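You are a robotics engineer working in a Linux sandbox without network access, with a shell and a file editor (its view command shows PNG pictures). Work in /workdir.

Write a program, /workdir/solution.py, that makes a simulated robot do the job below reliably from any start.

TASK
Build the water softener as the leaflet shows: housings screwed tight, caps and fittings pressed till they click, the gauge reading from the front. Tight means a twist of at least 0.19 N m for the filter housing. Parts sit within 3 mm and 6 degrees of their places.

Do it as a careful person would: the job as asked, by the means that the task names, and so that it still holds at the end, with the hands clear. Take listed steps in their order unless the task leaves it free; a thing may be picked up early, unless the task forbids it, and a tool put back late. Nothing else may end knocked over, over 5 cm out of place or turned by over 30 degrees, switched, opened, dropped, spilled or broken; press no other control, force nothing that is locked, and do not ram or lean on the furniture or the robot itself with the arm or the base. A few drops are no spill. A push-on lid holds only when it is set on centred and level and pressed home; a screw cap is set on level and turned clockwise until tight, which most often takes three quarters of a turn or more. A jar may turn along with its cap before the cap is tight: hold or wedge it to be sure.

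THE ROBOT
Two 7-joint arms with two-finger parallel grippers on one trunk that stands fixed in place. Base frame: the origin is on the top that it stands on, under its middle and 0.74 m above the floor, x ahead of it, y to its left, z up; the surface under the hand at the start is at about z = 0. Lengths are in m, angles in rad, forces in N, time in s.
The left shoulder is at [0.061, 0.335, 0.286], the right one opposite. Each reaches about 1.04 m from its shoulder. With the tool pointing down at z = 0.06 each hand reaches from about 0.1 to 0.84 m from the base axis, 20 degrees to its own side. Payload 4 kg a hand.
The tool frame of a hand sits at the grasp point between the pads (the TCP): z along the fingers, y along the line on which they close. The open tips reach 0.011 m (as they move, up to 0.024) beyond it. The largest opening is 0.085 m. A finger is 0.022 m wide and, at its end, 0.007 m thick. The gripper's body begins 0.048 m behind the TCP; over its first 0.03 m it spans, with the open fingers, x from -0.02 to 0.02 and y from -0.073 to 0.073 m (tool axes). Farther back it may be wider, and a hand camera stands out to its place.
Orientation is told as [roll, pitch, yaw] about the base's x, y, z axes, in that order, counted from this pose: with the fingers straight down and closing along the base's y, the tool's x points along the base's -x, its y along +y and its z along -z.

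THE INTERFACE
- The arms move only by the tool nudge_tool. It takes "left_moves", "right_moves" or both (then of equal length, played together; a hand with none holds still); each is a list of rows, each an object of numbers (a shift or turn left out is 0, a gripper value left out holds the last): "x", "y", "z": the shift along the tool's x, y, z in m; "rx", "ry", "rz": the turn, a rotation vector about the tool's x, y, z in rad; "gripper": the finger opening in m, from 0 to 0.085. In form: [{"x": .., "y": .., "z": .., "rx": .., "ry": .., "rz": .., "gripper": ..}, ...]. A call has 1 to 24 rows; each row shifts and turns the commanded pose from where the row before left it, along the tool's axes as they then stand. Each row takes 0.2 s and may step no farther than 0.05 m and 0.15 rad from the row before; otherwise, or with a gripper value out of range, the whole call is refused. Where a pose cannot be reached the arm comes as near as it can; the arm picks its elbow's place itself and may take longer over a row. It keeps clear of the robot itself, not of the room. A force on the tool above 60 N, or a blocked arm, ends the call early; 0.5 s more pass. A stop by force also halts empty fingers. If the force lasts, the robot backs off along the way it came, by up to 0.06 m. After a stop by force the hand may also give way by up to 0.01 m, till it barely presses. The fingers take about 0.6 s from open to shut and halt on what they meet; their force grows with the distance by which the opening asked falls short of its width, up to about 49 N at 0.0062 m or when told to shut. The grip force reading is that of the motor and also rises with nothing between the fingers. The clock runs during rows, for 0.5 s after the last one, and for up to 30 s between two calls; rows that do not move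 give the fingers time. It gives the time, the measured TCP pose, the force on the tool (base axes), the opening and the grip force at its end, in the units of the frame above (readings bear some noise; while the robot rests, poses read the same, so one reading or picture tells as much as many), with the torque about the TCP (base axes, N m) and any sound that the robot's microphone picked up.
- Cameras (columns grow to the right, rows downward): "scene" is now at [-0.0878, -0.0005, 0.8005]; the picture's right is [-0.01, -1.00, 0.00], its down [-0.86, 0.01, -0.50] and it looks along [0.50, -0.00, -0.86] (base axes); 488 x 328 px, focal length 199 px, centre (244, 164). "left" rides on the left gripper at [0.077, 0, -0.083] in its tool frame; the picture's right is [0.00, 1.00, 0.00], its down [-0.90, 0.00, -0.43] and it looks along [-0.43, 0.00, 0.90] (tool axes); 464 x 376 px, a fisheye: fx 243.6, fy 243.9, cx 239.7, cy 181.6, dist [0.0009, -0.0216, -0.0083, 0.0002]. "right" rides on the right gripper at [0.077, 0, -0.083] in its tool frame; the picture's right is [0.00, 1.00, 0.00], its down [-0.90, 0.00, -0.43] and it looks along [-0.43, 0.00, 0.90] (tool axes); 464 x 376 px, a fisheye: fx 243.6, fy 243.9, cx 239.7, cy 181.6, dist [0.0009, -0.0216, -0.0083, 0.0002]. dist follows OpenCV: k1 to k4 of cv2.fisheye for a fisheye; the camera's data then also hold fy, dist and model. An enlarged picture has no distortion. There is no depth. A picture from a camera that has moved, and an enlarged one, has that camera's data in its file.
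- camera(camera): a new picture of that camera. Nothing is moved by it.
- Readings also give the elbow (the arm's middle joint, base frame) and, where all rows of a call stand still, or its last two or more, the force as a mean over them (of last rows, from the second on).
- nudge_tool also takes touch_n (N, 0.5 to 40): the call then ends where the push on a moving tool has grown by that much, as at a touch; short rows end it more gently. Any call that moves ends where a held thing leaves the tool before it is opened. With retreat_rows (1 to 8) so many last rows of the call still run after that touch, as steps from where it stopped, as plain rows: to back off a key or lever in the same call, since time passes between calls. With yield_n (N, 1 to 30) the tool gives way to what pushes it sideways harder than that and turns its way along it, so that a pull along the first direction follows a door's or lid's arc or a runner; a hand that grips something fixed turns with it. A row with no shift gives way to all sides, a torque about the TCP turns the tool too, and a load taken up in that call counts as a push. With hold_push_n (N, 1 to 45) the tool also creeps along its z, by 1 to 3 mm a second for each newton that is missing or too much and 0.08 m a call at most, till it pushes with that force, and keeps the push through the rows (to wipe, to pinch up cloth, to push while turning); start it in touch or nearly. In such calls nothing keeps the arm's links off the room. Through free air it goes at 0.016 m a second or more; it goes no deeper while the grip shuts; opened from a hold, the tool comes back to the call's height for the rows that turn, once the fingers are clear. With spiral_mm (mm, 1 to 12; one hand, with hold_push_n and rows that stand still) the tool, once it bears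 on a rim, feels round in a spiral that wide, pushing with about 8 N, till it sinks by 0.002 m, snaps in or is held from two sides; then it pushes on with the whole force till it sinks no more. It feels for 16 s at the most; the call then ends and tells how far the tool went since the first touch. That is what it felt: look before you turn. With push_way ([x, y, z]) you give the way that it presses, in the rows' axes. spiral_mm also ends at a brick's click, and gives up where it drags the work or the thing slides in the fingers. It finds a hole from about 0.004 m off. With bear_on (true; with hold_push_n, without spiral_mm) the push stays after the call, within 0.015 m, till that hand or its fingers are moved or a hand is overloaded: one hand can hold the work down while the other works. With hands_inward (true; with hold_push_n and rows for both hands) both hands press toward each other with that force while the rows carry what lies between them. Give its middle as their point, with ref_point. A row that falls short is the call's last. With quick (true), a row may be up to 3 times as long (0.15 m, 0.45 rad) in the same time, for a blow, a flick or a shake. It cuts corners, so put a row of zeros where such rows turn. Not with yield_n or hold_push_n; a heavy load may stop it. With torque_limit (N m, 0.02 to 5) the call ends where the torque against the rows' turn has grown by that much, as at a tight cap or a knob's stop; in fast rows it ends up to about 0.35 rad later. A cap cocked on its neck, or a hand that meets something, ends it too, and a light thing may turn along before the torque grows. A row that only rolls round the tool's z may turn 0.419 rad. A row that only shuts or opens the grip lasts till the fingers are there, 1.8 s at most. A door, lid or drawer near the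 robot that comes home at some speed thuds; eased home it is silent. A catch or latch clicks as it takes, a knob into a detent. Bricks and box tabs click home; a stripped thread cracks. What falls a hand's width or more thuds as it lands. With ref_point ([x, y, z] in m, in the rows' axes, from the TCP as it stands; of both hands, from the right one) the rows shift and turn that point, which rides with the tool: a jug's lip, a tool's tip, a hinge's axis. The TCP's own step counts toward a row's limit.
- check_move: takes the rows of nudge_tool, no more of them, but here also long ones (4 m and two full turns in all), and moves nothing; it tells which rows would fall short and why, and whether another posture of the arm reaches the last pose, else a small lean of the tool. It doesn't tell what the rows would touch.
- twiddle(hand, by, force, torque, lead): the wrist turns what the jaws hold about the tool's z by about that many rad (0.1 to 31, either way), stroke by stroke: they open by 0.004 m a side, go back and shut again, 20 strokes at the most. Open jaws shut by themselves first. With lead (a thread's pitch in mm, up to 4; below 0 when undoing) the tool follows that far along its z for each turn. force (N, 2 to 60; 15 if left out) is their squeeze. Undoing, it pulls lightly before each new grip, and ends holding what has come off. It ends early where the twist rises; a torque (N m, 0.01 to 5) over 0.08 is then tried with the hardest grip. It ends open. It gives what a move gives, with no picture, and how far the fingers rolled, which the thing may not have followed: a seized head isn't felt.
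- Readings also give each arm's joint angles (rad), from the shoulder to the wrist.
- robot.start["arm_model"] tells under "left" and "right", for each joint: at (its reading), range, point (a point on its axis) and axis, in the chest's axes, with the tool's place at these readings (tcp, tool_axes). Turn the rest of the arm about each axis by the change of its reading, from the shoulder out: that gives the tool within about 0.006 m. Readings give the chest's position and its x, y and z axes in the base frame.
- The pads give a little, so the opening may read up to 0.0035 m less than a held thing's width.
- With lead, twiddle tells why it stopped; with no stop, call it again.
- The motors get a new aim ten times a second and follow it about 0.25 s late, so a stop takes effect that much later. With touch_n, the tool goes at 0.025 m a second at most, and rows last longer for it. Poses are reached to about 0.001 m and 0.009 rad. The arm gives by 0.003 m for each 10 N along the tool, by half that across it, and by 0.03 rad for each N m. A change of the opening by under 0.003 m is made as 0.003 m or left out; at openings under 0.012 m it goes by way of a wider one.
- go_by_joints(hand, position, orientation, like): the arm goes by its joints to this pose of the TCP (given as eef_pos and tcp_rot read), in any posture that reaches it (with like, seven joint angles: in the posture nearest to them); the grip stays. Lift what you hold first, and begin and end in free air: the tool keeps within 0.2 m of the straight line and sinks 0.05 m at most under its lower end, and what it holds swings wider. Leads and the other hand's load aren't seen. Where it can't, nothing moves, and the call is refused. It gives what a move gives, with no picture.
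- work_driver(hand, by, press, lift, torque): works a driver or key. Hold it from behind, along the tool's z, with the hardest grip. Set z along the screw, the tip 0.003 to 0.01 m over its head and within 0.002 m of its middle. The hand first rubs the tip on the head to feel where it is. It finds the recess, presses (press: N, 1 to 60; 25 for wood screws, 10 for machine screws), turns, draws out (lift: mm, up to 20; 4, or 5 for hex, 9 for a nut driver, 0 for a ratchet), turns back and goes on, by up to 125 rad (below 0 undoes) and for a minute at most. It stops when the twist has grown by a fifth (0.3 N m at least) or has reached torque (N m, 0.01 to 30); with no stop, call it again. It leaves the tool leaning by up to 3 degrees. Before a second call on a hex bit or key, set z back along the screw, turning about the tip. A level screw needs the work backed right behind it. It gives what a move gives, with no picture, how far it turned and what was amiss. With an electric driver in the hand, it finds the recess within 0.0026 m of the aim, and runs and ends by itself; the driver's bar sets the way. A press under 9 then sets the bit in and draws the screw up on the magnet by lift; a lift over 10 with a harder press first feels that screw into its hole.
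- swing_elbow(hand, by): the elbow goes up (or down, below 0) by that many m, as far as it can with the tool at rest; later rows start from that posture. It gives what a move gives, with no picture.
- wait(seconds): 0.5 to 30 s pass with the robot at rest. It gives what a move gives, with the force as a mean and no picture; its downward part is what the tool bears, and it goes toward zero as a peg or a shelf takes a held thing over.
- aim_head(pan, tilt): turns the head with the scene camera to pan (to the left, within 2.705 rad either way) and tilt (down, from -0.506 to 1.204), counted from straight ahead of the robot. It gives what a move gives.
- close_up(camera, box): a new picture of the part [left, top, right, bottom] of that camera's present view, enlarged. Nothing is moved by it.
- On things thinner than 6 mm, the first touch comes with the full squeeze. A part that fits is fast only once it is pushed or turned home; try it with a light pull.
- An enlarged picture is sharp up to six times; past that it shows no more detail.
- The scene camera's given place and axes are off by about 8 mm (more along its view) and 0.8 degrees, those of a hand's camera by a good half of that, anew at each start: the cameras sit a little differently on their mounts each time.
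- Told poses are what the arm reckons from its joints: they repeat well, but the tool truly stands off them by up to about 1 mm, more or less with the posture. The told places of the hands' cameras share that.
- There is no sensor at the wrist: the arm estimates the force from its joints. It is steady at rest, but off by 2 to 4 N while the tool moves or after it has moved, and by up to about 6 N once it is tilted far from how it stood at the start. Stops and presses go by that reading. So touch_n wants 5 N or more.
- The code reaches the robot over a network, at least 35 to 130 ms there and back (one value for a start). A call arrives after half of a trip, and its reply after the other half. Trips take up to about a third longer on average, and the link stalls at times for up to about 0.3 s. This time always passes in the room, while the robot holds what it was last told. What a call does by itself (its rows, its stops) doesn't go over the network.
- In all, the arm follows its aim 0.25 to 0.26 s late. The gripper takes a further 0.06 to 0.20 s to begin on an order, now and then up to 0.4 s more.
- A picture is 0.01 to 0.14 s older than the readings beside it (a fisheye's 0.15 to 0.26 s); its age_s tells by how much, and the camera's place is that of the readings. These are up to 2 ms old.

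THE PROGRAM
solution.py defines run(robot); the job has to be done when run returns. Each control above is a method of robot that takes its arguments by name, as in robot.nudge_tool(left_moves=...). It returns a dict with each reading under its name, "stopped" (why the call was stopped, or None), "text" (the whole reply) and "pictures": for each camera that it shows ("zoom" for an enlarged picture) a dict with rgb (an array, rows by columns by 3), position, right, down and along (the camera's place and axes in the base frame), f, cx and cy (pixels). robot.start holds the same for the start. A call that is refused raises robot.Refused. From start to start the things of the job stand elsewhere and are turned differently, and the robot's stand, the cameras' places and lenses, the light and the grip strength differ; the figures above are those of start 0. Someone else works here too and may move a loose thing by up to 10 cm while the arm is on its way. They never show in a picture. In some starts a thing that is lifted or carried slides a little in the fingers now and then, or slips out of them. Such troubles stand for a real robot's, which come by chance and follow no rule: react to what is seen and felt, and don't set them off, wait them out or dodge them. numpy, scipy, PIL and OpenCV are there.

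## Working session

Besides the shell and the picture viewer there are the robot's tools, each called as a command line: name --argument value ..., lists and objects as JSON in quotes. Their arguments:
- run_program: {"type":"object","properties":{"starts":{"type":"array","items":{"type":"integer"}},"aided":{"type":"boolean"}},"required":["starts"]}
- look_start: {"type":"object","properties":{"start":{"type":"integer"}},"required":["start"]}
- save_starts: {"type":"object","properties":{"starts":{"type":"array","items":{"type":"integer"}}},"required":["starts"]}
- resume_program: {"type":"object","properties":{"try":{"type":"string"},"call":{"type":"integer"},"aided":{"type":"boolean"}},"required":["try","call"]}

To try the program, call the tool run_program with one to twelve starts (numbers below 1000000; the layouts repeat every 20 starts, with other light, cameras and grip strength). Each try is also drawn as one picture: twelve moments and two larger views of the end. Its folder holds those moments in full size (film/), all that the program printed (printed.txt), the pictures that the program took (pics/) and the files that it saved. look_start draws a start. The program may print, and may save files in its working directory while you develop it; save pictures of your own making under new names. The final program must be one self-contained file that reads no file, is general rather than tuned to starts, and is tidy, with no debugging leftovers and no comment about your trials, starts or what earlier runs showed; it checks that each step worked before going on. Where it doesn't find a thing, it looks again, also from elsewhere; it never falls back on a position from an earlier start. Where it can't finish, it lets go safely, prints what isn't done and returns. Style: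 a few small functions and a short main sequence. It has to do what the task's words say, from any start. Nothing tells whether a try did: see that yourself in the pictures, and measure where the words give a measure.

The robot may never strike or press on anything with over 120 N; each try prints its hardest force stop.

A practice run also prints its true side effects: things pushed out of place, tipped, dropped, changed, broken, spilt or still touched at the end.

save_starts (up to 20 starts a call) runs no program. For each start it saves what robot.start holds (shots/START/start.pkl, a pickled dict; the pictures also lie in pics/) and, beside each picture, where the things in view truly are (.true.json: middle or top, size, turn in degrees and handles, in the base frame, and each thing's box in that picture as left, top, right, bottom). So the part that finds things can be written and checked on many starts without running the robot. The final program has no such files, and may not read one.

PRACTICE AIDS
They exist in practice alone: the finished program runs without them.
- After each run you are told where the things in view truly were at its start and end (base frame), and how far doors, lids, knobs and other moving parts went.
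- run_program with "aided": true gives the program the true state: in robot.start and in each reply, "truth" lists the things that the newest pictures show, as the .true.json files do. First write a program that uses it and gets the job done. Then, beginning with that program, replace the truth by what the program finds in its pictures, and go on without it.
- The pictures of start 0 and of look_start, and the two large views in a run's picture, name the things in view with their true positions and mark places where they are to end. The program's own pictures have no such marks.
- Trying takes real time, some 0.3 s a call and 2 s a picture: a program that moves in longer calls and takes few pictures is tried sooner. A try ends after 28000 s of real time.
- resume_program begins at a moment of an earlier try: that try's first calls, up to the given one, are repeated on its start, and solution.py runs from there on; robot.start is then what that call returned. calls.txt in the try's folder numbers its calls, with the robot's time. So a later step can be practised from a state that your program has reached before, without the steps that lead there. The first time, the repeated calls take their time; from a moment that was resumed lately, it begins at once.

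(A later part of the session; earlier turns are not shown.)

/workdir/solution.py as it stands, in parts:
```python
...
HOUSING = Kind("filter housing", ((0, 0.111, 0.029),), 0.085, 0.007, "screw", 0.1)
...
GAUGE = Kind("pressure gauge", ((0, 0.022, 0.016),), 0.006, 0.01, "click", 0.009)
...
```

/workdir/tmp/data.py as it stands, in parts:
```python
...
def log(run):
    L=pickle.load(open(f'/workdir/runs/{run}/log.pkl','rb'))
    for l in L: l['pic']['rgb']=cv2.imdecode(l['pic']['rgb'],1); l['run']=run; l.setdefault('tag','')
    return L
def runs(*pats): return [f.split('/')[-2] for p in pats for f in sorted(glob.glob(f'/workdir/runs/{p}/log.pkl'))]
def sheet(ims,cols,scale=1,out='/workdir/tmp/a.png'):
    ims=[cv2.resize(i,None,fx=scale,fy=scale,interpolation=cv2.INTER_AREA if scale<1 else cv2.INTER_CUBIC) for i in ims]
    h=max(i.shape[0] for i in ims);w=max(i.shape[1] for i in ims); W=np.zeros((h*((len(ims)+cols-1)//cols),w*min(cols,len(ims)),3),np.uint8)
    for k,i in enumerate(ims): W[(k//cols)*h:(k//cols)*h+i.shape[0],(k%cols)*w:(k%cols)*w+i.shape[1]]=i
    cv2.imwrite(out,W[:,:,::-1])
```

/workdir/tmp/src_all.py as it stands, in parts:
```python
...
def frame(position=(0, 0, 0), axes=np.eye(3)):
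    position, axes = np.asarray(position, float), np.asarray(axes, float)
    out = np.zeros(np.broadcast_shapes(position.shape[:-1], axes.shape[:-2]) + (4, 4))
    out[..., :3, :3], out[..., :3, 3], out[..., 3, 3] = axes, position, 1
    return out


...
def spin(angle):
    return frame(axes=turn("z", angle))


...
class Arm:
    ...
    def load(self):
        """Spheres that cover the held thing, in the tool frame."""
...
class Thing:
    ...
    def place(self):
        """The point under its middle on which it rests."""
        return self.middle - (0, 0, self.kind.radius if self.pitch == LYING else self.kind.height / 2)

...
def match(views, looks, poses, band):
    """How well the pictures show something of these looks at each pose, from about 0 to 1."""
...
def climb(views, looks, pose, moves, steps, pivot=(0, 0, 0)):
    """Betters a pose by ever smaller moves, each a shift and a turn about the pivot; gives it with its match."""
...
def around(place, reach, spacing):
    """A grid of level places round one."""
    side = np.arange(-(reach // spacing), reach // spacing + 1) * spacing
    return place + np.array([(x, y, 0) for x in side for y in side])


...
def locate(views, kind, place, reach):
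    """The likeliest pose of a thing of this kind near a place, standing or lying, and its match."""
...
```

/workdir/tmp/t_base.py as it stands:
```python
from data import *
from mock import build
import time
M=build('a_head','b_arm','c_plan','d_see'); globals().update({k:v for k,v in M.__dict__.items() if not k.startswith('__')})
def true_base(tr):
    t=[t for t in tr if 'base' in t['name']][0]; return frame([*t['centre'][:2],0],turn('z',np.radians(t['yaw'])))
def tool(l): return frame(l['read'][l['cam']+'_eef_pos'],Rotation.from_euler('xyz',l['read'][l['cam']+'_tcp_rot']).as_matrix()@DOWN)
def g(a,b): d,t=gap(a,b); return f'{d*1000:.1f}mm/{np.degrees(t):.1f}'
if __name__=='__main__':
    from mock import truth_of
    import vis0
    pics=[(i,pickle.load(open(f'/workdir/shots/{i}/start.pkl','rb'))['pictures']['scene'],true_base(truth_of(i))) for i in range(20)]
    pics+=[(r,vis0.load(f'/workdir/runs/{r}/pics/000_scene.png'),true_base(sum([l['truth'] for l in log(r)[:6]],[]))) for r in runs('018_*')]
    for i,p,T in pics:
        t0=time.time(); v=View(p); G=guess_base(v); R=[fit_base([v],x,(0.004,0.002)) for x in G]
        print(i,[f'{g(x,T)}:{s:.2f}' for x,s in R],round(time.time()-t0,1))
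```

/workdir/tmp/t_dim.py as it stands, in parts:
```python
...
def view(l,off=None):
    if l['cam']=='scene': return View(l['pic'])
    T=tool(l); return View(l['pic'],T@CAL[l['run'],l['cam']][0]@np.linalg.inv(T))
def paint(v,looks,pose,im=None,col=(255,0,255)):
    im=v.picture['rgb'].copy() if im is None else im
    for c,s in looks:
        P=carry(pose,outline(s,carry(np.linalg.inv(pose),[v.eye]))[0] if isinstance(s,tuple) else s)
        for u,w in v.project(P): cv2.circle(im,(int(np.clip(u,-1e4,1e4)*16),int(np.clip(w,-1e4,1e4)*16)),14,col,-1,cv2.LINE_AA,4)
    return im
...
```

```bash
cd /workdir && cat src/x_survey.py; echo ------; cat tmp/data.py; echo ------; cat tmp/t_det.py; echo -----; cat tmp/t_show.py; echo -----; cat tmp/mock.py
```

```text
KINDS={k.name:k for k,_ in STEPS}
SEEN=[]
def snap(robot,arm,tag,box=None,cam=None):
    cam=cam or arm.side
    r=robot.camera(camera=cam) if box is None else robot.close_up(camera=cam,box=[int(b) for b in box])
    LOG[-1]['tag']=tag; SEEN.extend(things_of(r))
    return r['pictures'][cam if box is None else 'zoom']
def proj(c,P):
    d=np.asarray(P,float)-c['position']; x,y,z=d@c['right'],d@c['down'],d@c['along']
    r=np.hypot(x,y); t=np.arctan2(r,z); k=c['dist']; td=t*(1+k[0]*t**2+k[1]*t**4+k[2]*t**6+k[3]*t**8)
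    return np.array([c['cx']+c['f']*x/r*td, c['cy']+c['fy']*y/r*td])
def run(robot):
    arms=[Arm(robot,'right'),Arm(robot,'left')]; tb=Table()
    for v in (50,160):
        for u in (66,183,300): snap(robot,None,'tile',[u,v,u+122,v+122],'scene')
    T={}
    for x in things_of(robot.start)+SEEN: T[(x['name'],tuple(x['centre']))]=x
    for x in T.values():
        if 'base' in x['name']: tb.base=frame([*x['centre'][:2],0],turn('z',np.radians(x['yaw'])))
        elif x['name'] in KINDS:
            k=KINDS[x['name']]
            if x['tilt']>45: p=frame(x['centre'],turn('z',np.radians(x['yaw']))@turn('y',np.pi/2))@frame((0,0,-k.height/2))
            else: p=frame([*x['centre'][:2],x['foot_top_z'][0]],turn('z',np.radians(x['yaw'])))
            tb.things.append(Thing(k,p))
    if not any(t.kind is KNOB for t in tb.things): tb.things.append(Thing(KNOB,[t for t in tb.things if t.kind is GAUGE][0].pose@frame((0.058,0.03,0))))
    try:
        for arm in arms: withdraw(arm,tb)
        for arm,other in (arms,arms[::-1]):
            views=frame(tb.base[:3,3]+(0,0,0.18),turn('z',HEADINGS)@DOWN); cost,q=rate(arm,tb,views,0.085,0)
            best=min(((np.sum(cost[(i+s*np.array([0,6,12]))%24])+abs(q[i]-arm.joints).max()+abs(np.diff(q[(i+s*np.array([0,6,12]))%24],axis=0)).max(1).sum(),i,s) for i in range(24) for s in (-1,1)))
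            if not np.isfinite(best[0]): print(arm.side,'no calibration views'); continue
            vs=views[(best[1]+best[2]*np.array([0,6,12]))%24]
            make_room(other,arm,tb,vs)
            for v in vs:
                travel(arm,tb,v); arm.slide(v,rest=2); p=snap(robot,arm,'calib'); note('calib',arm.side,gap(arm.pose,v),arm.joints)
        for kinds in ((HOUSING,GAUGE),(INLET,OUTLET),(CAP,RESIN)):
            c=np.mean([t.middle for t in tb.things if t.kind in kinds],0); R=turn('z',HEADINGS)@DOWN; views=frame(c*(1,1,0)+(0,0,0.3)+0.05*R[:,:,0],R)
            arms.sort(key=lambda a:np.linalg.norm(a.shoulder-c)); arm=arms[0]; cost,q=rate(arm,tb,views,0.085,0); v=views[np.argmin(cost+abs(q-arm.joints).max(1))]
            if not np.isfinite(cost.min()): print('no view',kinds[0].name); continue
            make_room(arms[1],arm,tb,[v]); travel(arm,tb,v); arm.slide(v,rest=2); w=snap(robot,arm,'over'); u,v=proj(w,c)
            snap(robot,arm,'overzoom',np.clip([u-90,v-90,u+90,v+90],0,[464,376,464,376]))
        for kind in (RING,CAP,SEDIMENT,RESIN,CARBON,HOUSING,KNOB,GAUGE,INLET,OUTLET):
            c=[t for t in tb.things if t.kind is kind]
            if not c: print('no',kind.name); continue
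            th=c[0]; p=plan_move(arms,tb,th,th.pose[None],0.07)
            if p is None: print('no plan',kind.name); continue
            if p.arm is not arms[0]: arms.reverse()
            arm=arms[0]; h=raised(th.pose@p.grasp,HOVER); make_room(arms[1],arm,tb,[h]); travel(arm,tb,h)
            arm.grip(opening(p.width)); arm.slide(h,rest=1)
            w=snap(robot,arm,'wide '+kind.name); u,v=proj(w,th.middle); half=40+kind.height*500
            snap(robot,arm,'zoom '+kind.name,np.clip([u-half,v-half,u+half,v+half],0,[464,376,464,376]))
            arm.slide(raised(h,-0.045),rest=1); w=snap(robot,arm,'low wide '+kind.name); u,v=proj(w,th.middle); half=50+kind.height*600
            snap(robot,arm,'low zoom '+kind.name,np.clip([u-half,v-half,u+half,v+half],0,[464,376,464,376]))
            note(kind.name,arm.side,arm.reaches(th.pose@p.grasp),np.round(gap(arm.pose,h),4),arm.joints)
    except Trouble as e: print('TROUBLE',e)
------
import pickle,glob,cv2,numpy as np,sys
sys.path.insert(0,'/workdir'); sys.path.insert(0,'/workdir/tmp')
np.set_printoptions(precision=2,suppress=True,linewidth=170)
def log(run):
    L=pickle.load(open(f'/workdir/runs/{run}/log.pkl','rb'))
    for l in L: l['pic']['rgb']=cv2.imdecode(l['pic']['rgb'],1); l['run']=run; l.setdefault('tag','')
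    return L
def runs(*pats): return [f.split('/')[-2] for p in pats for f in sorted(glob.glob(f'/workdir/runs/{p}/log.pkl'))]
def sheet(ims,cols,scale=1,out='/workdir/tmp/a.png'):
    ims=[cv2.resize(i,None,fx=scale,fy=scale,interpolation=cv2.INTER_AREA if scale<1 else cv2.INTER_CUBIC) for i in ims]
    h=max(i.shape[0] for i in ims);w=max(i.shape[1] for i in ims); W=np.zeros((h*((len(ims)+cols-1)//cols),w*min(cols,len(ims)),3),np.uint8)
    for k,i in enumerate(ims): W[(k//cols)*h:(k//cols)*h+i.shape[0],(k%cols)*w:(k%cols)*w+i.shape[1]]=i
    cv2.imwrite(out,W[:,:,::-1])
------
from t_dim import *
from multiprocessing import Pool
def truths(L,i):
    T={}
    for l in L[:i+1]:
        for t in l['truth']: T[t['name'],tuple(t['centre'])]=t
    T=list(T.values())
    if not any('knob' in t['name'] for t in T):
        g=[t for t in T if 'gauge' in t['name']][0]; T.append(dict(name='blending knob',centre=carry(frame(g['centre'],turn('z',np.radians(g['yaw']))),[(0.058,0.03,0)])[0],tilt=0))
    return T
def job(r):
    L=log(r); out=[]; tb=Table(); tb.base=true_base(sum([l['truth'] for l in L],[]))
    for i,l in enumerate(L):
        if l['tag'] not in sys.argv[1:] : continue
        v=view(l); T=truths(L,max(i,5)); t0=time.time()
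        if l['cam']=='scene':
            import vis0
            b,_=find_base(View(vis0.load(f'/workdir/runs/{r}/pics/000_scene.png'))); v=View(l['pic'],frame(tb.base[:3,3]-b[:3,3]))
        for k in KINDS.values():
            ts=[t for t in T if t['name']==k.name]; hit=set()
            for p,s in detect(v,k,tb,1.2 if l['cam']=='scene' else 0.4):
                th=Thing(k,p); d=[np.linalg.norm(th.middle[:2]-t['centre'][:2]) for t in ts]; j=np.argmin(d); ok=d[j]<0.02
                if ok and j in hit: continue
                if ok: hit.add(j)
                out.append((k.name,l['tag'],ok,s,d[j],ok and (th.pitch>0)!=(ts[j]['tilt']>45),r,i,p))
            for j,t in enumerate(ts):
                uv=v.project(np.array(t['centre'])); H,W=v.logs.shape[:2]
                if j not in hit and 25<uv[0]<W-25 and 25<uv[1]<(H-25 if 'model' not in l['pic'] else 220) and (l['cam']=='scene' or np.linalg.norm(t['centre'][:2]-v.eye[:2])<0.35): out.append((k.name,l['tag'],True,0,0,False,r,i,frame(t['centre'])))
    print(r,round(time.time()-t0,1),'s a view',flush=True) if r.endswith('22') else 0
    return out
if __name__=='__main__':
    out=sum(Pool(2).map(job,runs('018_*')),[]); pickle.dump(out,open('det.pkl','wb'))
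    for tag in sys.argv[1:]:
        print(tag)
        for k in KINDS:
            t=np.sort([o[3] for o in out if o[:3]==(k,tag,True)]); f=np.sort([o[3] for o in out if o[:3]==(k,tag,False)])[::-1]
            print(f'  {k[:9]:9} n={len(t)} miss={int((t==0).sum())} low',t[t>0][:4],'med',np.median(t).round(2),'false',f[:4],'pitch wrong',sum(o[5] for o in out if o[:2]==(k,tag)),'err90',np.percentile([o[4]*1000 for o in out if o[:3]==(k,tag,True)],90).round(1))
-----
from t_dim import *
out=pickle.load(open('det.pkl','rb')); LL={}
def crop(o,size=200):
    k=KINDS[o[0]]; L=LL.get(o[6]) or LL.setdefault(o[6],log(o[6])); l=L[o[7]]; v=view(l); p=o[8]
    u,w=v.project(carry(p,[(0,0,k.height/2)])[0]); h=max(k.height*0.8,0.035)*l['pic']['f']/np.linalg.norm(p[:3,3]-v.eye); sc=size/2/h
    im=cv2.warpAffine(v.picture['rgb'],np.array([[sc,0,size/2-u*sc],[0,sc,size/2-w*sc]]),(size,size),flags=cv2.INTER_CUBIC)
    if o[3]:
      for c,s in k.looks:
        for a,b in (v.project(carry(p,outline(s,carry(np.linalg.inv(p),[v.eye]))[0]))[::2]-(u,w))*sc+size/2: cv2.circle(im,(int(a),int(b)),1,(255,0,255),-1)
    cv2.putText(im,f'{o[0].split()[-1 if "cap" in o[0] else 0][:5]} {"T" if o[2] else "F"} {o[3]:.2f} {o[1][:5]}',(2,12),0,0.45,(0,255,0),1); return im
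if __name__=='__main__':
    ims=[]
    for k,nf,nt in (('sediment cartridge',5,3),('carbon cartridge',4,0),('cartridge cap',4,0),('blending knob',4,0),('pressure gauge',4,2),('sealing ring',2,0),('filter housing',4,0),('inlet nipple',0,4)):
        ims+=[crop(o) for o in sorted([o for o in out if o[0]==k and not o[2]],key=lambda o:-o[3])[:nf]+sorted([o for o in out if o[0]==k and o[2]],key=lambda o:o[3])[:nt]]
    ims+=[crop(o) for o in [o for o in out if o[0]=='filter housing' and o[3]==0][::3][:8]]
    sheet(ims,8)
-----
"""Ideal kinematic stand-in for the robot; records the closest approach to the true leaflet and wall."""
import sys,json,pickle,time,types,numpy as np
def build(*names):
    src=''.join(open(f'/workdir/src/{n}.py').read() for n in names)
    M=types.ModuleType('M'); sys.modules['M']=M; exec(compile(src,'src','exec'),M.__dict__); open('/workdir/tmp/src_all.py','w').write(src); return M
def truth_of(i):
    T={}
    for c in ('scene','left','right'):
        t=json.load(open(f'/workdir/shots/{i}/pics/000_{c}.true.json')); t=t if isinstance(t,list) else t['things']
        for x in t: T[(x['name'],tuple(x['centre']))]=x
    return list(T.values())
class Mock:
    class Refused(Exception): pass
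    def __init__(s,M,i):
        s.M=M; s.start=dict(pickle.load(open(f'/workdir/shots/{i}/start.pkl','rb'))); s.start['truth']=s.truth=truth_of(i); s.state=dict(s.start); s.t=0
        s.arms={h:M.Arm(s,h) for h in ('left','right')}; s.worst=dict(leaf=1,wall=1,arm=1); s.started=False
        rings=sorted([x for x in s.truth if 'ring' in x['name']],key=lambda x:np.linalg.norm(np.array(x['centre'])-[y for y in s.truth if 'sediment' in y['name']][0]['centre']))
        s.tab=M.frame([*rings[0]['centre'][:2],0],M.turn('z',np.radians(rings[0]['yaw'])))
    def check(s,h,qs):
        a=s.arms[h]; p,r=a.body(qs,a.width); l=s.M.carry(np.linalg.inv(s.tab),p)
        wall=0.375-l[...,1]-r
        leaf=np.max([(0.225+0.577*l[...,2]-l[...,1])*0.866,abs(l[...,0]-0.273)-0.19,l[...,2]-0.27],0)-r
        o=s.arms['left' if h=='right' else 'right']; po,ro=o.body(o.joints[None],o.width)
        arm=(s.M.cdist(p.reshape(-1,3),po[0])-ro-np.tile(r,len(p))[:,None]).min()
        if s.t>4:
            for k,v in (('leaf',leaf.min()),('wall',wall.min()),('arm',arm)): s.worst[k]=min(s.worst[k],round(float(v),3))
    def reply(s,h,pose,q):
        a=s.arms[h]; s.check(h,np.linspace(a.joints,q,15)); a.pose=pose; a.joints=q
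        s.state.update({f'{h}_eef_pos':pose[:3,3].tolist(),f'{h}_tcp_rot':s.M.Rotation.from_matrix(pose[:3,:3]@s.M.DOWN).as_euler('xyz').tolist(),f'{h}_joint angles':q.tolist(),f'{h}_gripper_width':a.width,'time':s.t,'stopped':None})
        return dict(s.state)
    def nudge_tool(s,left_moves=None,right_moves=None,**kw):
        h='left' if left_moves else 'right'; a=s.arms[h]; p=a.pose
        for r in left_moves or right_moves:
            p=p@s.M.frame([r.get(k,0) for k in 'xyz'],s.M.Rotation.from_rotvec([r.get('r'+k,0) for k in 'xyz']).as_matrix()); s.t+=0.2
            a.width=r.get('gripper',a.width)
        s.t+=0.6; return s.reply(h,p,a.solve(p[None])[0][0])
    def go_by_joints(s,hand,position,orientation,like):
        s.t+=1+abs(np.array(like)-s.arms[hand].joints).max()/0.36
        return s.reply(hand,s.M.frame(position,s.M.Rotation.from_euler('xyz',orientation).as_matrix()@s.M.DOWN),np.array(like))
    def check_move(s,**kw): return {'text':''}
    def camera(s,camera): return {'pictures':{camera:s.start['pictures'][camera]},'truth':s.truth}
    def close_up(s,camera,box): return {'pictures':{'zoom':s.start['pictures'][camera]},'truth':s.truth}
if __name__=='__main__':
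    import os; os.chdir('/workdir/tmp')
    M=build('a_head','b_arm','c_plan','x_survey','z_dev')
    for i in range(20):
        r=Mock(M,i); M.LOG.clear(); M.SEEN.clear(); M.run(r); print(i,round(r.t),r.worst)
```

```bash
cd /workdir && ls src tmp runs; cat tmp/t_cal.py; cat tmp/t_dim.py | head -60; cat tmp/offline.py
```

```text
runs:
002_start1
003_start1
004_start1
005_start1
006_start1
007_start1
008_start1
009_start1
010_start1
011_start1
012_start1
013_start1
014_start15
015_start0
015_start12
015_start3
015_start7
016_start12
016_start3
017_start0
017_start12
017_start15
017_start18
017_start3
017_start4
017_start6
017_start7
018_start22
018_start23
018_start26
018_start27
018_start28
018_start31
018_start33
018_start35
019_start33

src:
a_head.py
b_arm.py
c_plan.py
d_see.py
x_probe.py
x_survey.py
z_dev.py

tmp:
a.png
b.png
c.png
cal.pkl
col.py
data.py
dbg1.py
det.pkl
ims.pkl
log.pkl
m0.png
m1.npy
m1.png
m2.npy
meas1.py
meas2.py
mock.py
offline.py
src_all.py
t.py
t_base.py
t_cal.py
t_det.py
t_dial.py
t_dim.py
t_dim2.py
t_off.py
t_show.py
trace.txt
from t_base import *
out={}
for r in runs('017_*','018_*'):
    L=log(r); T=true_base(sum([l['truth'] for l in L],[]))
    for side in ('right','left'):
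        S=[(l['pic'],tool(l)) for l in L if l['tag']=='calib' and l['cam']==side]
        if not S: continue
        t0=time.time(); b,s=find_base(View(S[0][0])); m,B,n,res=calibrate(S,b); out[r,side]=m,B
        print(r,side,f'{s:.2f}',g(b,T),'|',n,f'{res:.2f}',m[:3,3]*1000,np.degrees(Rotation.from_matrix(m[:3,:3]).as_rotvec()),'base err',(B[:2,3]-T[:2,3])*1000,g(B,T),round(time.time()-t0,1))
pickle.dump(out,open('cal.pkl','wb'))
"""two-view fits at the hover poses against the truth"""
from t_base import *
CAL=pickle.load(open('cal.pkl','rb')); KINDS={k.name:k for k,_ in STEPS}
def view(l,off=None):
    if l['cam']=='scene': return View(l['pic'])
    T=tool(l); return View(l['pic'],T@CAL[l['run'],l['cam']][0]@np.linalg.inv(T))
def paint(v,looks,pose,im=None,col=(255,0,255)):
    im=v.picture['rgb'].copy() if im is None else im
    for c,s in looks:
        P=carry(pose,outline(s,carry(np.linalg.inv(pose),[v.eye]))[0] if isinstance(s,tuple) else s)
        for u,w in v.project(P): cv2.circle(im,(int(np.clip(u,-1e4,1e4)*16),int(np.clip(w,-1e4,1e4)*16)),14,col,-1,cv2.LINE_AA,4)
    return im
if __name__=='__main__':
  ims={}; R={}
  for r in runs('018_*'):
    L=log(r)
    for i,l in enumerate(L):
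        if not l['tag'].startswith('zoom'): continue
        k=KINDS[l['tag'][5:]]; V=[view(l),view(L[i+2])]; T=tool(L[i+2])
        ts=[t for t in L[i+1]['truth'] if t['name']==k.name]
        t=min(ts,key=lambda t:np.linalg.norm(t['centre'][:2]-T[:2,3])) if ts else dict(centre=[*T[:2,3],0],tilt=0,foot_top_z=[0.004])
        if np.linalg.norm(t['centre'][:2]-T[:2,3])>0.025: continue
        place=np.r_[t['centre'][:2],t['foot_top_z'][0]]; pitch=LYING*(t['tilt']>45)
        P=resting(k,place,HEADINGS if pitch else [0],pitch); ray=V[0].eye-place; ray/=ray[2]
        fits=[climb(V,k.looks,p,[EAST,NORTH,(*ray,0,0,0)]+[(0,0,0,0,0,40)]*bool(pitch),(0.002,0.001,0.0005,0.00025,0.00012),(0,0,k.height/2)) for p in P[np.argsort(-match(V,k.looks,P,0.003))[:4]]]
        p,s=max(fits,key=lambda f:f[1]); e=Thing(k,p).place-place
        R.setdefault(k.name,[]).append([e@T[:3,0]*1000,e@T[:3,1]*1000,e[2]*1000,s]); ims.setdefault(k.name,[]).append(paint(V[1],k.looks,p))
  for k,v in R.items(): v=np.array(v); print(k,len(v),'mean',v.mean(0),'sd',v.std(0),'z',v[:,2],'min',v[:,3].min().round(2))
  pickle.dump(ims,open('ims.pkl','wb')); sheet([i for k,v in ims.items() for i in v[:2]],5,0.7)
import sys,json,pickle,time,numpy as np
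src=''.join(open(f'/workdir/src/{n}.py').read() for n in ('a_head','b_arm','c_plan'))
import types
M=types.ModuleType('M'); sys.modules['M']=M; exec(src,M.__dict__); globals().update({k:v for k,v in M.__dict__.items() if not k.startswith('__')})
np.set_printoptions(precision=3,suppress=True,linewidth=170)
KINDS={k.name:k for k,_ in STEPS}
class R: pass
def world(i,rng):
    r=R(); r.start=pickle.load(open(f'/workdir/shots/{i}/start.pkl','rb'))
    T={}
    for c in ('scene','left','right'):
        t=json.load(open(f'/workdir/shots/{i}/pics/000_{c}.true.json')); t=t if isinstance(t,list) else t['things']
        for x in t: T[(x['name'],tuple(x['centre']))]=x
    tb=Table()
    for x in T.values():
        if 'base' in x['name']: tb.base=frame([*x['centre'][:2],0],turn('z',np.radians(x['yaw'])))
        elif x['name'] in KINDS:
            k=KINDS[x['name']]
            if x['tilt']>45: p=frame(x['centre'],turn('z',rng.uniform(0,6.28))@turn('y',np.pi/2))@frame((0,0,-k.height/2))
            else: p=frame([*x['centre'][:2],x['foot_top_z'][0]],turn('z',np.radians(x['yaw'])))
            tb.things.append(Thing(k,p))
    if not any(t.kind is KNOB for t in tb.things):
        g=[t for t in tb.things if t.kind is GAUGE][0]; tb.things.append(Thing(KNOB,g.pose@frame((0.058,0.03,0))))
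    return r,tb
if __name__=='__main__':
  rng=np.random.default_rng(int(sys.argv[1]))
  for i in range(20):
    r,tb=world(i,rng); arms=[Arm(r,'left'),Arm(r,'right')]; out=[]; t0=time.time(); trav=0
    for kind,seat in STEPS:
        for attempt in range(4):
            cand=[t for t in tb.things if t.kind is kind and not t.seated]
            if not cand: out.append('missing'); break
            th=cand[0]
            S=tb.base@frame(seat)@spin([0.0] if kind is GAUGE else HEADINGS)
            p=plan_move(arms,tb,th,S,kind.entry+0.03,[]) if th.upright else None; mode=''
            if not p and not th.upright:
                G=(frame(np.array(tb.spots))[:,None]@spin(HEADINGS[::2])).reshape(-1,4,4); p=plan_move(arms,tb,th,G,0.05,[]); mode='^'
            if not p:
                rel=frame((-th.middle[0],-th.middle[1],-th.floor))@th.pose
                G=(frame(np.array(tb.spots))[:,None]@spin(HEADINGS[::2])).reshape(-1,4,4)@rel; p=plan_move(arms,tb,th,G,0.05,[]); mode='>'
            if not p: out.append('FAIL'+kind.name); break
            a=p.arm; q1=a.solve(raised(th.pose@p.grasp,HOVER)[None])[0][0]; q2=a.solve(raised(p.goal@p.grasp,kind.entry+0.03)[None])[0][0]
            trav+=abs(q1-a.joints).max()+abs(q2-q1).max(); a.joints=q2
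            if arms[0] is not a: arms.reverse()
            out.append(f"{a.side[0].upper()}{mode}{np.arccos(-p.grasp[2,2]):.1f}/{p.cost:.0f}")
            tb.spots.append(np.r_[th.middle[:2],th.floor]); th.pose=p.goal
            if not mode: th.seated=True; break
    print(i,' '.join(out),f'travel {trav:.0f} cpu {time.time()-t0:.0f}')
```

View /workdir/start0/pics/000_scene.png

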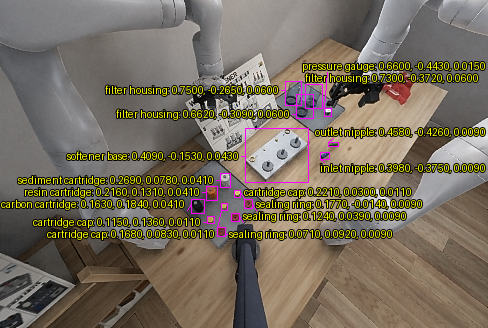

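```bash
cd /workdir/tmp && cat t_base.py && time python t_det.py tile calib
```

```text
from data import *
from mock import build
import time
M=build('a_head','b_arm','c_plan','d_see'); globals().update({k:v for k,v in M.__dict__.items() if not k.startswith('__')})
def true_base(tr):
    t=[t for t in tr if 'base' in t['name']][0]; return frame([*t['centre'][:2],0],turn('z',np.radians(t['yaw'])))
def tool(l): return frame(l['read'][l['cam']+'_eef_pos'],Rotation.from_euler('xyz',l['read'][l['cam']+'_tcp_rot']).as_matrix()@DOWN)
def g(a,b): d,t=gap(a,b); return f'{d*1000:.1f}mm/{np.degrees(t):.1f}'
if __name__=='__main__':
    from mock import truth_of
    import vis0
    pics=[(i,pickle.load(open(f'/workdir/shots/{i}/start.pkl','rb'))['pictures']['scene'],true_base(truth_of(i))) for i in range(20)]
    pics+=[(r,vis0.load(f'/workdir/runs/{r}/pics/000_scene.png'),true_base(sum([l['truth'] for l in log(r)[:6]],[]))) for r in runs('018_*')]
    for i,p,T in pics:
        t0=time.time(); v=View(p); G=guess_base(v); R=[fit_base([v],x,(0.004,0.002)) for x in G]
        print(i,[f'{g(x,T)}:{s:.2f}' for x,s in R],round(time.time()-t0,1))
018_start22 2.0 s a view
tile
  sealing r n=46 miss=1 low [0.3  0.42 0.42 0.48] med 0.82 false [0.53 0.5  0.49 0.49] pitch wrong 1 err90 12.6
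  sediment  n=16 miss=0 low [0.55 0.83 0.84 0.84] med 0.86 false [0.83 0.71 0.67 0.63] pitch wrong 0 err90 8.1
  resin car n=15 miss=0 low [0.72 0.72 0.74 0.74] med 0.8 false [0.72 0.72 0.71 0.7 ] pitch wrong 0 err90 12.1
  carbon ca n=13 miss=0 low [0.59 0.81 0.82 0.83] med 0.84 false [0.81 0.79 0.76 0.76] pitch wrong 0 err90 15.7
  cartridge n=61 miss=0 low [0.31 0.33 0.34 0.37] med 0.78 false [0.71 0.71 0.7  0.7 ] pitch wrong 4 err90 12.1
  filter ho n=51 miss=2 low [0.26 0.32 0.35 0.38] med 0.73 false [0.56 0.56 0.56 0.54] pitch wrong 0 err90 8.9
  inlet nip n=14 miss=0 low [0.52 0.53 0.54 0.56] med 0.62 false [0.47 0.47 0.46 0.46] pitch wrong 1 err90 6.2
  outlet ni n=14 miss=0 low [0.29 0.3  0.56 0.62] med 0.65 false [0.24 0.23 0.23] pitch wrong 2 err90 14.8
  blending  n=15 miss=0 low [0.44 0.55 0.86 0.89] med 0.9 false [0.82 0.76 0.76 0.75] pitch wrong 0 err90 10.3
  pressure  n=14 miss=0 low [0.64 0.79 0.81 0.85] med 0.88 false [0.9  0.89 0.88 0.88] pitch wrong 1 err90 10.2
calib
  sealing r n=63 miss=0 low [0.28 0.35 0.4  0.43] med 0.74 false [] pitch wrong 1 err90 3.6
  sediment  n=17 miss=0 low [0.66 0.73 0.75 0.75] med 0.81 false [0.72 0.65 0.64 0.64] pitch wrong 1 err90 3.6
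  resin car n=9 miss=0 low [0.39 0.42 0.43 0.49] med 0.5 false [0.55 0.44 0.42 0.24] pitch wrong 3 err90 15.9
numpy/_core/fromnumeric.py:3860: RuntimeWarning: Mean of empty slice.
  return _methods._mean(a, axis=axis, dtype=dtype,
numpy/_core/_methods.py:144: RuntimeWarning: invalid value encountered in scalar divide
  ret = ret.dtype.type(ret / rcount)
Traceback (most recent call last):
  File "/workdir/tmp/t_det.py", line 37, in <module>
    print(f'  {k[:9]:9} n={len(t)} miss={int((t==0).sum())} low',t[t>0][:4],'med',np.median(t).round(2),'false',f[:4],'pitch wrong',sum(o[5] for o in out if o[:2]==(k,tag)),'err90',np.percentile([o[4]*1000 for o in out if o[:3]==(k,tag,True)],90).round(1))
                                                                                                                                                                                     ~~~~~~~~~~~~~^^^^^^^^^^^^^^^^^^^^^^^^^^^^^^^^^^^^^^^^^^^^^^^^^^^^
IndexError: index -1 is out of bounds for axis 0 with size 0

real	2m16.741s
user	4m10.944s
sys	0m15.524s
```

```bash
cd /workdir/tmp && python -c "
from data import *
ims=[]
for r in ('018_start22','018_start27','018_start35'):
    L=log(r); ims+=[l['pic']['rgb'] for l in L if l['tag']=='tile']
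sheet(ims,3,0.85)
"
```

```text
(no output)
```

View /workdir/tmp/a.png

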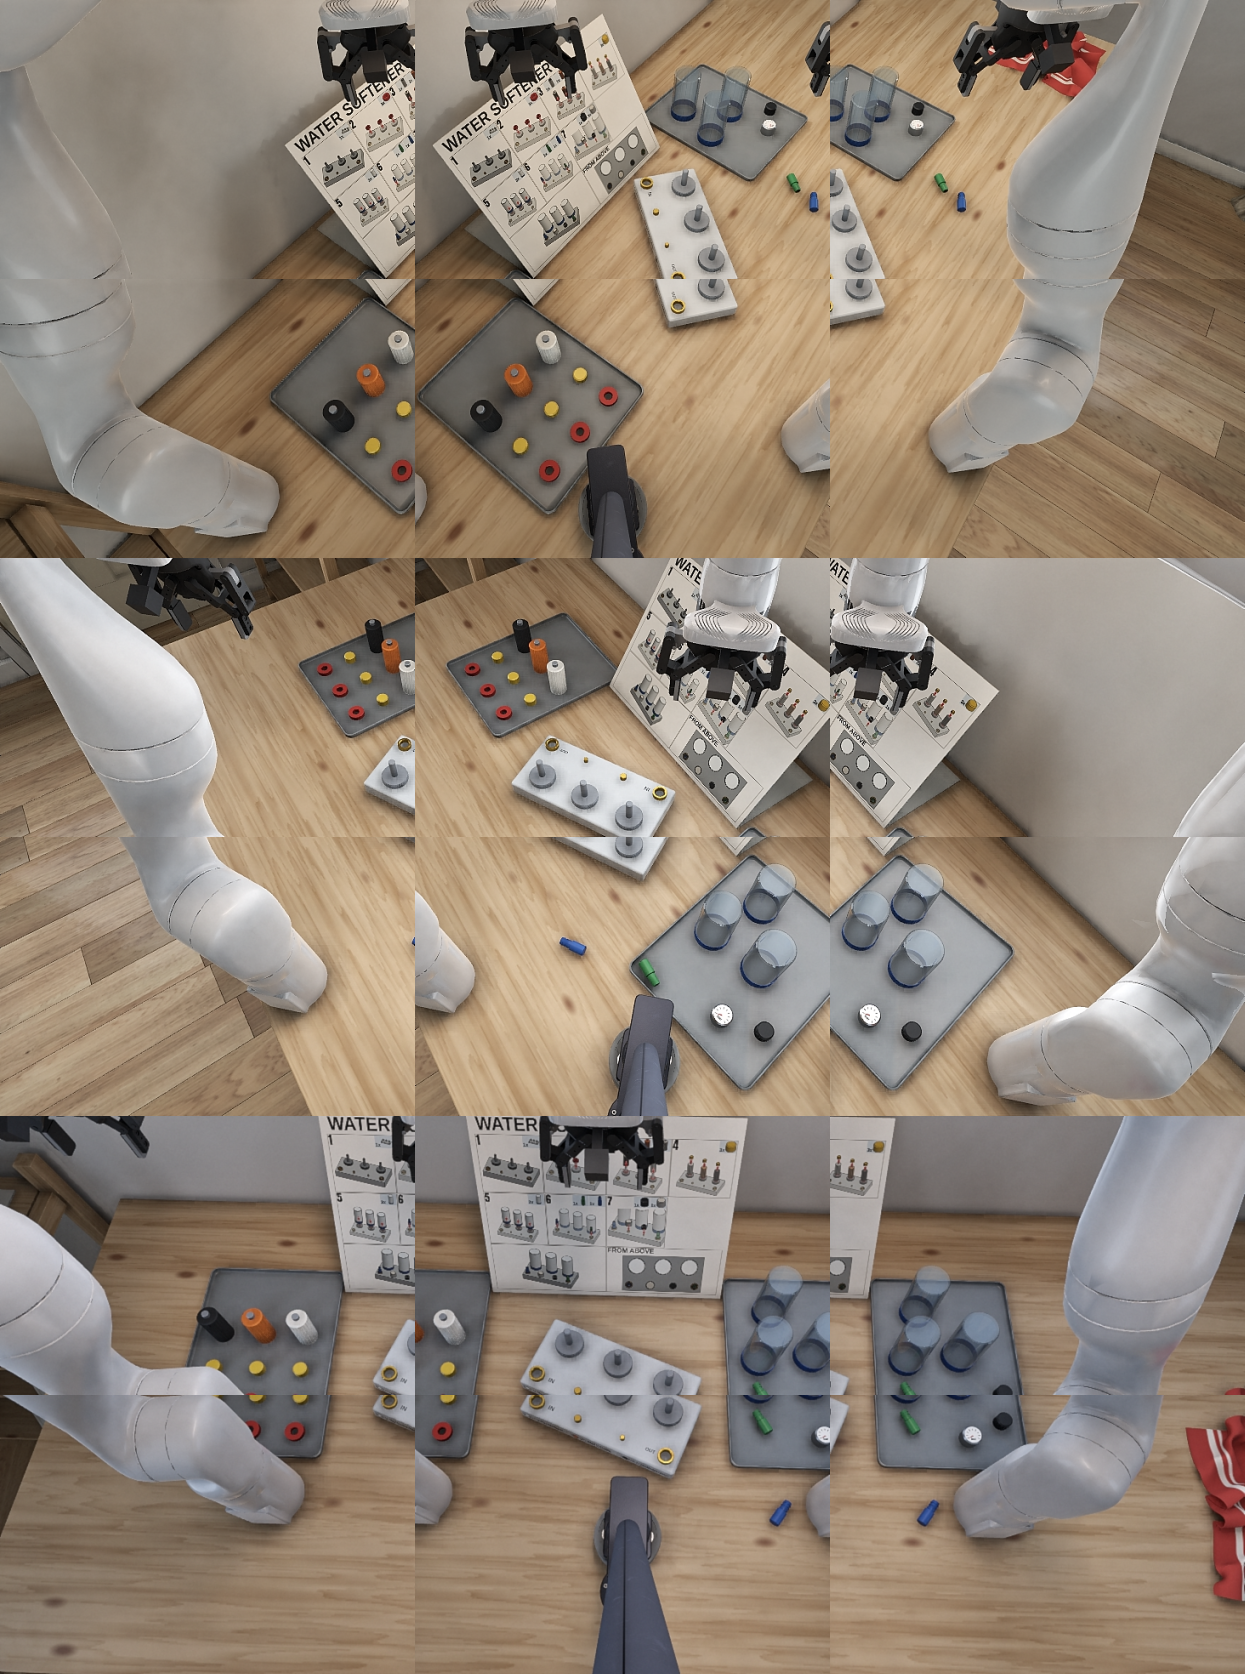

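```bash
cd /workdir/tmp && cat > t_h.py <<'E'
from t_dim import *
ims=[]
VAR={'collar':HOUSING.looks,'top':((None,Drum(0.1109,0.111,0.0275)),),'both':HOUSING.looks+((None,Drum(0.1109,0.111,0.0275)),)}
for r in runs('018_*'):
    L=log(r)
    for i,l in enumerate(L):
        if l['tag']=='zoom filter housing':
            k=HOUSING; V=[view(l),view(L[i+2])]; T=tool(L[i+2])
            t=min([t for t in L[i+1]['truth'] if t['name']==k.name],key=lambda t:np.linalg.norm(t['centre'][:2]-T[:2,3])); place=np.r_[t['centre'][:2],t['foot_top_z'][0]]
            out=[]
            for n,looks in VAR.items():
              for vs in (V[:1],V):
                P=frame(around(place+(0.003,-0.004,0),0.012,0.002)); p=P[match(vs,looks,P,0.002).argmax()]
                p,s=climb(vs,looks,p,[EAST,NORTH],(0.001,0.0005,0.00025)); e=p[:3,3]-place; out.append(f'{n[:3]} {e@T[:3,0]*1000:4.1f} {e@T[:3,1]*1000:4.1f} {s:.2f}')
            print(r[-2:],' | '.join(out)); ims+=[paint(v,VAR['both'],frame(place)) for v in V]
sheet(ims[:8],4,0.7)
for r in runs('018_*'):
    L=log(r)
    for i,l in enumerate(L):
        if l['tag']=='zoom pressure gauge':
            t=[t for t in L[i+1]['truth'] if 'gauge' in t['name']][0]; place=np.r_[t['centre'][:2],t['foot_top_z'][0]]; out=[]
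            o=[x for x in L if x['tag']=='overzoom'][0]
            for vs in ([view(o)],[view(l)],[view(l),view(L[i+2])]):
                t0=time.time(); p,s0=locate(vs,GAUGE,place+(0.003,0.002,0),0.012)
                P=(frame(around(p[:3,3],0.002,0.001))[:,None]@spin(np.arange(72)*np.pi/36)).reshape(-1,4,4); sc=match(vs,DIAL,P,0.001); p=P[sc.argmax()]
                p,s=climb(vs,DIAL,p,[EAST,NORTH,(0,0,0,0,0,90)],(0.0004,0.0002,0.0001))
                out.append(f"{s0:.2f} {s:.2f} {(p[:2,3]-place[:2])*1000} {(np.degrees(np.arctan2(p[1,0],p[0,0]))-t['yaw']+180)%360-180:.1f} {time.time()-t0:.1f}s")
            print(r[-2:],' | '.join(out))
E
python t_h.py; python -c "
import pickle,numpy as np
C=pickle.load(open('/workdir/tmp/cal.pkl','rb'))
for r in sorted({k[0] for k in C}):
    if (r,'left') in C and (r,'right') in C: a,b=C[r,'left'][1],C[r,'right'][1]; print(r,((a-b)[:2,3]*1000).round(1),np.degrees((a.T@b)[1,0]).round(2),end='; ')
"
```

```text
22 col  1.8  1.7 0.63 | col  1.8  1.7 0.64 | top  2.8  0.5 0.42 | top  2.8  0.7 0.42 | bot  2.0  2.2 0.44 | bot  2.0  2.2 0.44
23 col  1.3  0.9 0.60 | col  1.2  0.7 0.61 | top -0.8  0.7 0.46 | top  1.2 -0.3 0.42 | bot  1.7  1.4 0.46 | bot  1.3 -0.1 0.45
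26 col  1.8  0.7 0.63 | col  1.6  0.5 0.64 | top -0.5  0.9 0.50 | top  0.0 -0.4 0.45 | bot  1.2 -0.5 0.46 | bot  1.2 -0.5 0.47
27 col  0.8  1.5 0.63 | col  0.8  1.5 0.65 | top  1.5  0.5 0.42 | top  1.5  0.5 0.43 | bot  1.0  0.5 0.46 | bot  1.0  0.5 0.47
28 col -0.2 -0.2 0.68 | col -0.2 -0.2 0.69 | top  0.0  0.0 0.42 | top  0.4 -1.1 0.42 | bot  0.0  0.0 0.51 | bot  0.0  0.0 0.51
31 col  0.4 -0.7 0.67 | col  0.4 -0.7 0.69 | top  1.4 -1.2 0.47 | top  1.4 -1.2 0.46 | bot  1.0 -1.0 0.50 | bot  1.0 -1.0 0.48
33 col  1.4  1.7 0.67 | col  1.4  1.7 0.69 | top -0.8  1.0 0.49 | top -0.7  0.7 0.45 | bot  1.4  1.1 0.50 | bot  1.3  0.8 0.50
35 col  1.8  0.4 0.68 | col  1.9  0.5 0.69 | top  2.5 -1.1 0.45 | top  0.4 -0.7 0.46 | bot  2.3 -0.2 0.48 | bot  2.3 -0.2 0.50
22 0.74 0.24 [3.2 1.2] 0.1 0.1s | 0.79 0.76 [1.3 0.9] 0.1 0.1s | 0.71 0.75 [1.4 0.9] 0.1 0.2s
23 0.85 0.30 [-0.3  0.2] -0.5 0.1s | 0.93 0.86 [-0.3  0.4] 0.1 0.1s | 0.91 0.84 [-0.4  0.5] 0.1 0.2s
26 0.85 0.33 [ 0.1 -0.3] -0.5 0.1s | 0.97 0.88 [-0.2 -0.7] 0.0 0.1s | 0.89 0.85 [-0.3 -0.5] 0.0 0.2s
27 0.73 0.30 [-1.5  1.4] -0.5 0.1s | 0.91 0.84 [-0.8 -0.4] -0.5 0.1s | 0.90 0.84 [-0.7 -0.5] -0.0 0.2s
28 0.70 0.24 [ 0.3 -0.5] -0.1 0.1s | 0.86 0.78 [-0.2  1.6] -0.1 0.1s | 0.73 0.50 [-0.2  2.1] -0.1 0.2s
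31 0.69 0.24 [-1.5 -0.7] -0.0 0.1s | 0.91 0.88 [-0.  -0.2] -0.0 0.1s | 0.90 0.86 [0.1 0. ] -0.0 0.2s
33 0.88 0.28 [-0.9 -1.9] 0.5 0.1s | 0.75 0.84 [ 0.2 -0.8] 0.5 0.1s | 0.62 0.72 [ 0.3 -0.5] 0.5 0.2s
35 0.88 0.22 [ 0.1 -0.5] -0.5 0.1s | 0.61 0.21 [ 3.26 16.7 ] -4.3 0.1s | 0.84 0.41 [ 0.9 -2.1] 0.0 0.2s
017_start12 [-0.3  0.3] -0.33; 017_start15 [ 0.2 -0.7] 0.39; 017_start18 [-1.2  0.1] 0.05; 017_start3 [0.4 0.2] -0.38; 017_start4 [ 0.1 -0.6] 0.24; 017_start6 [ 0. -1.] -0.26; 018_start22 [-0.6 -0.8] 0.88; 018_start23 [-0.3  0.3] -0.03; 018_start26 [-0.2 -0.3] -0.42; 018_start27 [ 0.1 -1.1] -0.45; 018_start28 [-0.4 -0.4] 0.14; 018_start31 [0.8 0.5] 0.39; 018_start33 [0.2 0.3] 0.15; 018_start35 [-0.4  1.6] 0.17; 
```

```bash
cd /workdir; df -h /workdir | tail -1; ls runs/018_start22 runs/018_start22/pics | head -30; du -sh runs/018_start22; for r in 003 004 005 006 007 008 009 010 011 012 013; do echo == $r; wc -l runs/${r}_*/printed.txt; done
```

```text
/dev/vda        252G  2.1G   80G   3% /
runs/018_start22:
calls.txt
film
film.png
log.pkl
pics
printed.txt
solution.py
trace.txt

runs/018_start22/pics:
000_left.json
000_left.png
000_right.json
000_right.png
000_scene.json
000_scene.png
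001_zoom.json
001_zoom.png
002_zoom.json
002_zoom.png
003_zoom.json
003_zoom.png
004_zoom.json
004_zoom.png
005_zoom.json
005_zoom.png
006_zoom.json
006_zoom.png
012_right.json
35M	runs/018_start22
== 003
49 runs/003_start1/printed.txt
== 004
6 runs/004_start1/printed.txt
== 005
45 runs/005_start1/printed.txt
== 006
164 runs/006_start1/printed.txt
== 007
33 runs/007_start1/printed.txt
== 008
80 runs/008_start1/printed.txt
== 009
117 runs/009_start1/printed.txt
== 010
55 runs/010_start1/printed.txt
== 011
131 runs/011_start1/printed.txt
== 012
36 runs/012_start1/printed.txt
== 013
34 runs/013_start1/printed.txt
```

```bash
cd /workdir && grep -h -i -E "grip|twid|snap|push" runs/00[3-9]_*/printed.txt runs/01[0-3]_*/printed.txt | cut -c1-230 | head -50
```

```text
left_gripper_width: 0.0851
left_grip_force: 0.0
right_gripper_width: 0.0851
right_grip_force: 0.1
['stopped', 'text', 'time', 'left_eef_pos', 'left_tcp_rot', 'left_ft_force', 'left_moment', 'left_gripper_width', 'left_grip_force', 'left_joint angles', 'left_elbow', 'right_eef_pos', 'right_tcp_rot', 'right_ft_force', 'right_mom
left_gripper_width: 0.0851
left_grip_force: 0.0
right_gripper_width: 0.0851
right_grip_force: 0.0
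['stopped', 'text', 'time', 'left_eef_pos', 'left_tcp_rot', 'left_ft_force', 'left_moment', 'left_gripper_width', 'left_grip_force', 'left_joint angles', 'left_elbow', 'right_eef_pos', 'right_tcp_rot', 'right_ft_force', 'right_mom
left_gripper_width: 0.0851
left_grip_force: 0.0
right_gripper_width: 0.0851
right_grip_force: 0.1
grip 51.0 [0.2678, 0.4161, 0.0366] [-0.004, 0.009, 0.002] F [0.0, 1.7, -0.7] M [-0.36, 0.1, 0.1] w 0.0284 0.0 | None {}
grip 78.2 [0.3943, 0.4153, 0.0649] [-0.007, 0.0, 0.0] F [1.4, -0.3, -1.7] M [-0.02, 0.28, 0.05] w 0.0348 34.3 | None {}
grip 106.8 [0.3271, 0.4148, 0.0313] [-0.002, 0.0, 0.002] F [0.4, 1.6, -1.5] M [-0.34, 0.04, 0.18] w 0.024 26.4 | None {}
push 122.4 [0.3733, 0.2394, 0.1445] [0.002, -0.002, 0.002] F [0.7, 1.0, 8.5] M [-0.2, 0.15, 0.04] w 0.024 26.7 | None {}
push 124.6 [0.374, 0.2392, 0.143] [0.002, -0.004, 0.002] F [-1.1, 0.7, 19.9] M [-0.22, 0.15, 0.06] w 0.024 26.4 | None {'heard': 'snap'}
push 126.9 [0.3745, 0.2394, 0.1401] [0.002, -0.005, 0.003] F [-2.9, 1.4, 31.8] M [-0.13, 0.2, 0.07] w 0.024 27.1 | None {}
left_gripper_width: 0.024
left_grip_force: 27.1
right_gripper_width: 0.0851
right_grip_force: 0.0
grip 10.5 [0.2661, 0.4151, 0.0314] [-0.002, 0.302, -0.004] F [1.1, 0.5, -1.9] M [-0.02, 0.29, 0.18] w 0.0319 16.2 | None {}
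dict_keys(['stopped', 'text', 'time', 'left_eef_pos', 'left_tcp_rot', 'left_ft_force', 'left_moment', 'left_gripper_width', 'left_grip_force', 'left_joint angles', 'left_elbow', 'right_eef_pos', 'right_tcp_rot', 'right_ft_force', 
grip 35.0 [0.3952, 0.4149, 0.067] [0.004, -0.002, -1.578] F [0.3, 1.4, -0.9] M [-0.28, 0.11, 0.1] w 0.0348 34.4 |  {}
grip 53.6 [0.327, 0.4151, 0.032] [-0.002, 0.007, -1.384] F [0.9, 0.6, -0.2] M [-0.18, 0.19, -0.03] w 0.0235 43.8 |  {}
down 64.1 [0.3754, 0.24, 0.1486] [0.002, 0.009, -2.483] F [-3.5, 1.3, 31.0] M [0.01, 0.26, 0.16] w 0.0235 43.9 |  {'heard': 'snap'}
grip 76.5 [0.4122, -0.162, 0.1091] [-0.002, 0.005, -0.784] F [-2.3, 1.7, -0.5] M [-0.2, -0.5, 0.15] w 0.0581 26.4 |  {}
twiddle 109.3 [0.3731, 0.2397, 0.1443] [0.002, -0.002, -2.84] F [-1.7, 1.1, -0.7] M [-0.3, -0.43, 0.11] w 0.0715 0.0 |  {'fingers rolled': 6.283, 'strokes': 3}
twiddle 149.5 [0.3728, 0.2395, 0.141] [0.0, -0.012, -2.763] F [-1.0, 1.3, 0.3] M [-0.33, -0.42, 0.16] w 0.0715 0.1 | the twist at the wrist rose to the torque asked for {'fingers rolled': 5.62, 'strokes': 5}
left_gripper_width: 0.0455
left_grip_force: 0.0
right_gripper_width: 0.0715
right_grip_force: 0.1
grip 115.6 [0.3736, 0.2396, 0.1414] [0.0, -0.002, -2.817] F [-1.7, 1.7, 0.0] M [-0.26, -0.46, 0.14] w 0.0576 44.0 |  {}
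grip 139.5 [0.2296, 0.0456, 0.028] [-0.007, -0.52, -2.457] F [-2.0, 2.8, 0.1] M [-0.32, -0.38, 0.34] w 0.0167 25.7 |  {}
grip 165.7 [0.373, 0.2397, 0.1373] [-0.005, 0.002, -2.824] F [-1.1, 0.0, 0.0] M [-0.02, -0.19, 0.11] w 0.0572 43.6 |  {}
grip 202.7 [0.2289, 0.0455, 0.0277] [-0.007, -0.518, -2.456] F [-1.6, 2.2, 1.1] M [-0.31, -0.31, 0.19] w 0.0167 25.7 |  {}
grip 231.6 [0.1664, 0.0369, 0.0402] [0.005, 0.002, -0.002] F [-3.1, -0.2, 6.8] M [-0.26, -0.68, 0.1] w 0.0 33.4 |  {}
grip 251.8 [0.3288, -0.2678, 0.0333] [-0.007, -0.002, 0.049] F [-1.3, 0.5, 0.1] M [-0.21, -0.42, 0.08] w 0.0319 43.8 |  {}
down 264.9 [0.3024, 0.1908, 0.0615] [0.002, -0.001, -0.002] F [-5.4, -8.2, 26.9] M [-0.42, -0.35, 0.08] w 0.0319 43.5 |  {'heard': 'snap'}
grip 289.0 [0.3629, -0.3225, 0.0337] [-0.002, -0.005, 0.052] F [-1.5, 0.5, 1.3] M [-0.35, -0.43, 0.08] w 0.026 44.0 |  {}
push 326.4 [0.302, 0.1107, 0.0783] [0.002, -0.002, 0.004] F [-5.2, -6.6, 24.6] M [-0.28, -0.18, 0.09] w 0.0 33.8 |  {}
push 328.6 [0.3021, 0.1107, 0.077] [0.002, -0.002, 0.004] F [-7.0, -10.1, 35.6] M [-0.3, -0.15, 0.12] w 0.0 33.6 |  {'heard': 'snap'}
push 330.7 [0.3021, 0.1107, 0.077] [0.004, -0.002, 0.004] F [-8.4, -13.1, 44.9] M [-0.38, -0.1, 0.13] w 0.0 34.0 |  {}
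push 362.6 [0.3019, 0.1105, 0.0772] [0.002, 0.003, -0.005] F [-5.3, -7.3, 25.6] M [-0.46, -0.28, 0.22] w 0.0 34.0 |  {}
push 364.8 [0.3019, 0.1105, 0.0771] [0.003, 0.003, -0.005] F [-8.7, -13.7, 46.3] M [-0.62, -0.17, 0.22] w 0.0 34.2 |  {}
```

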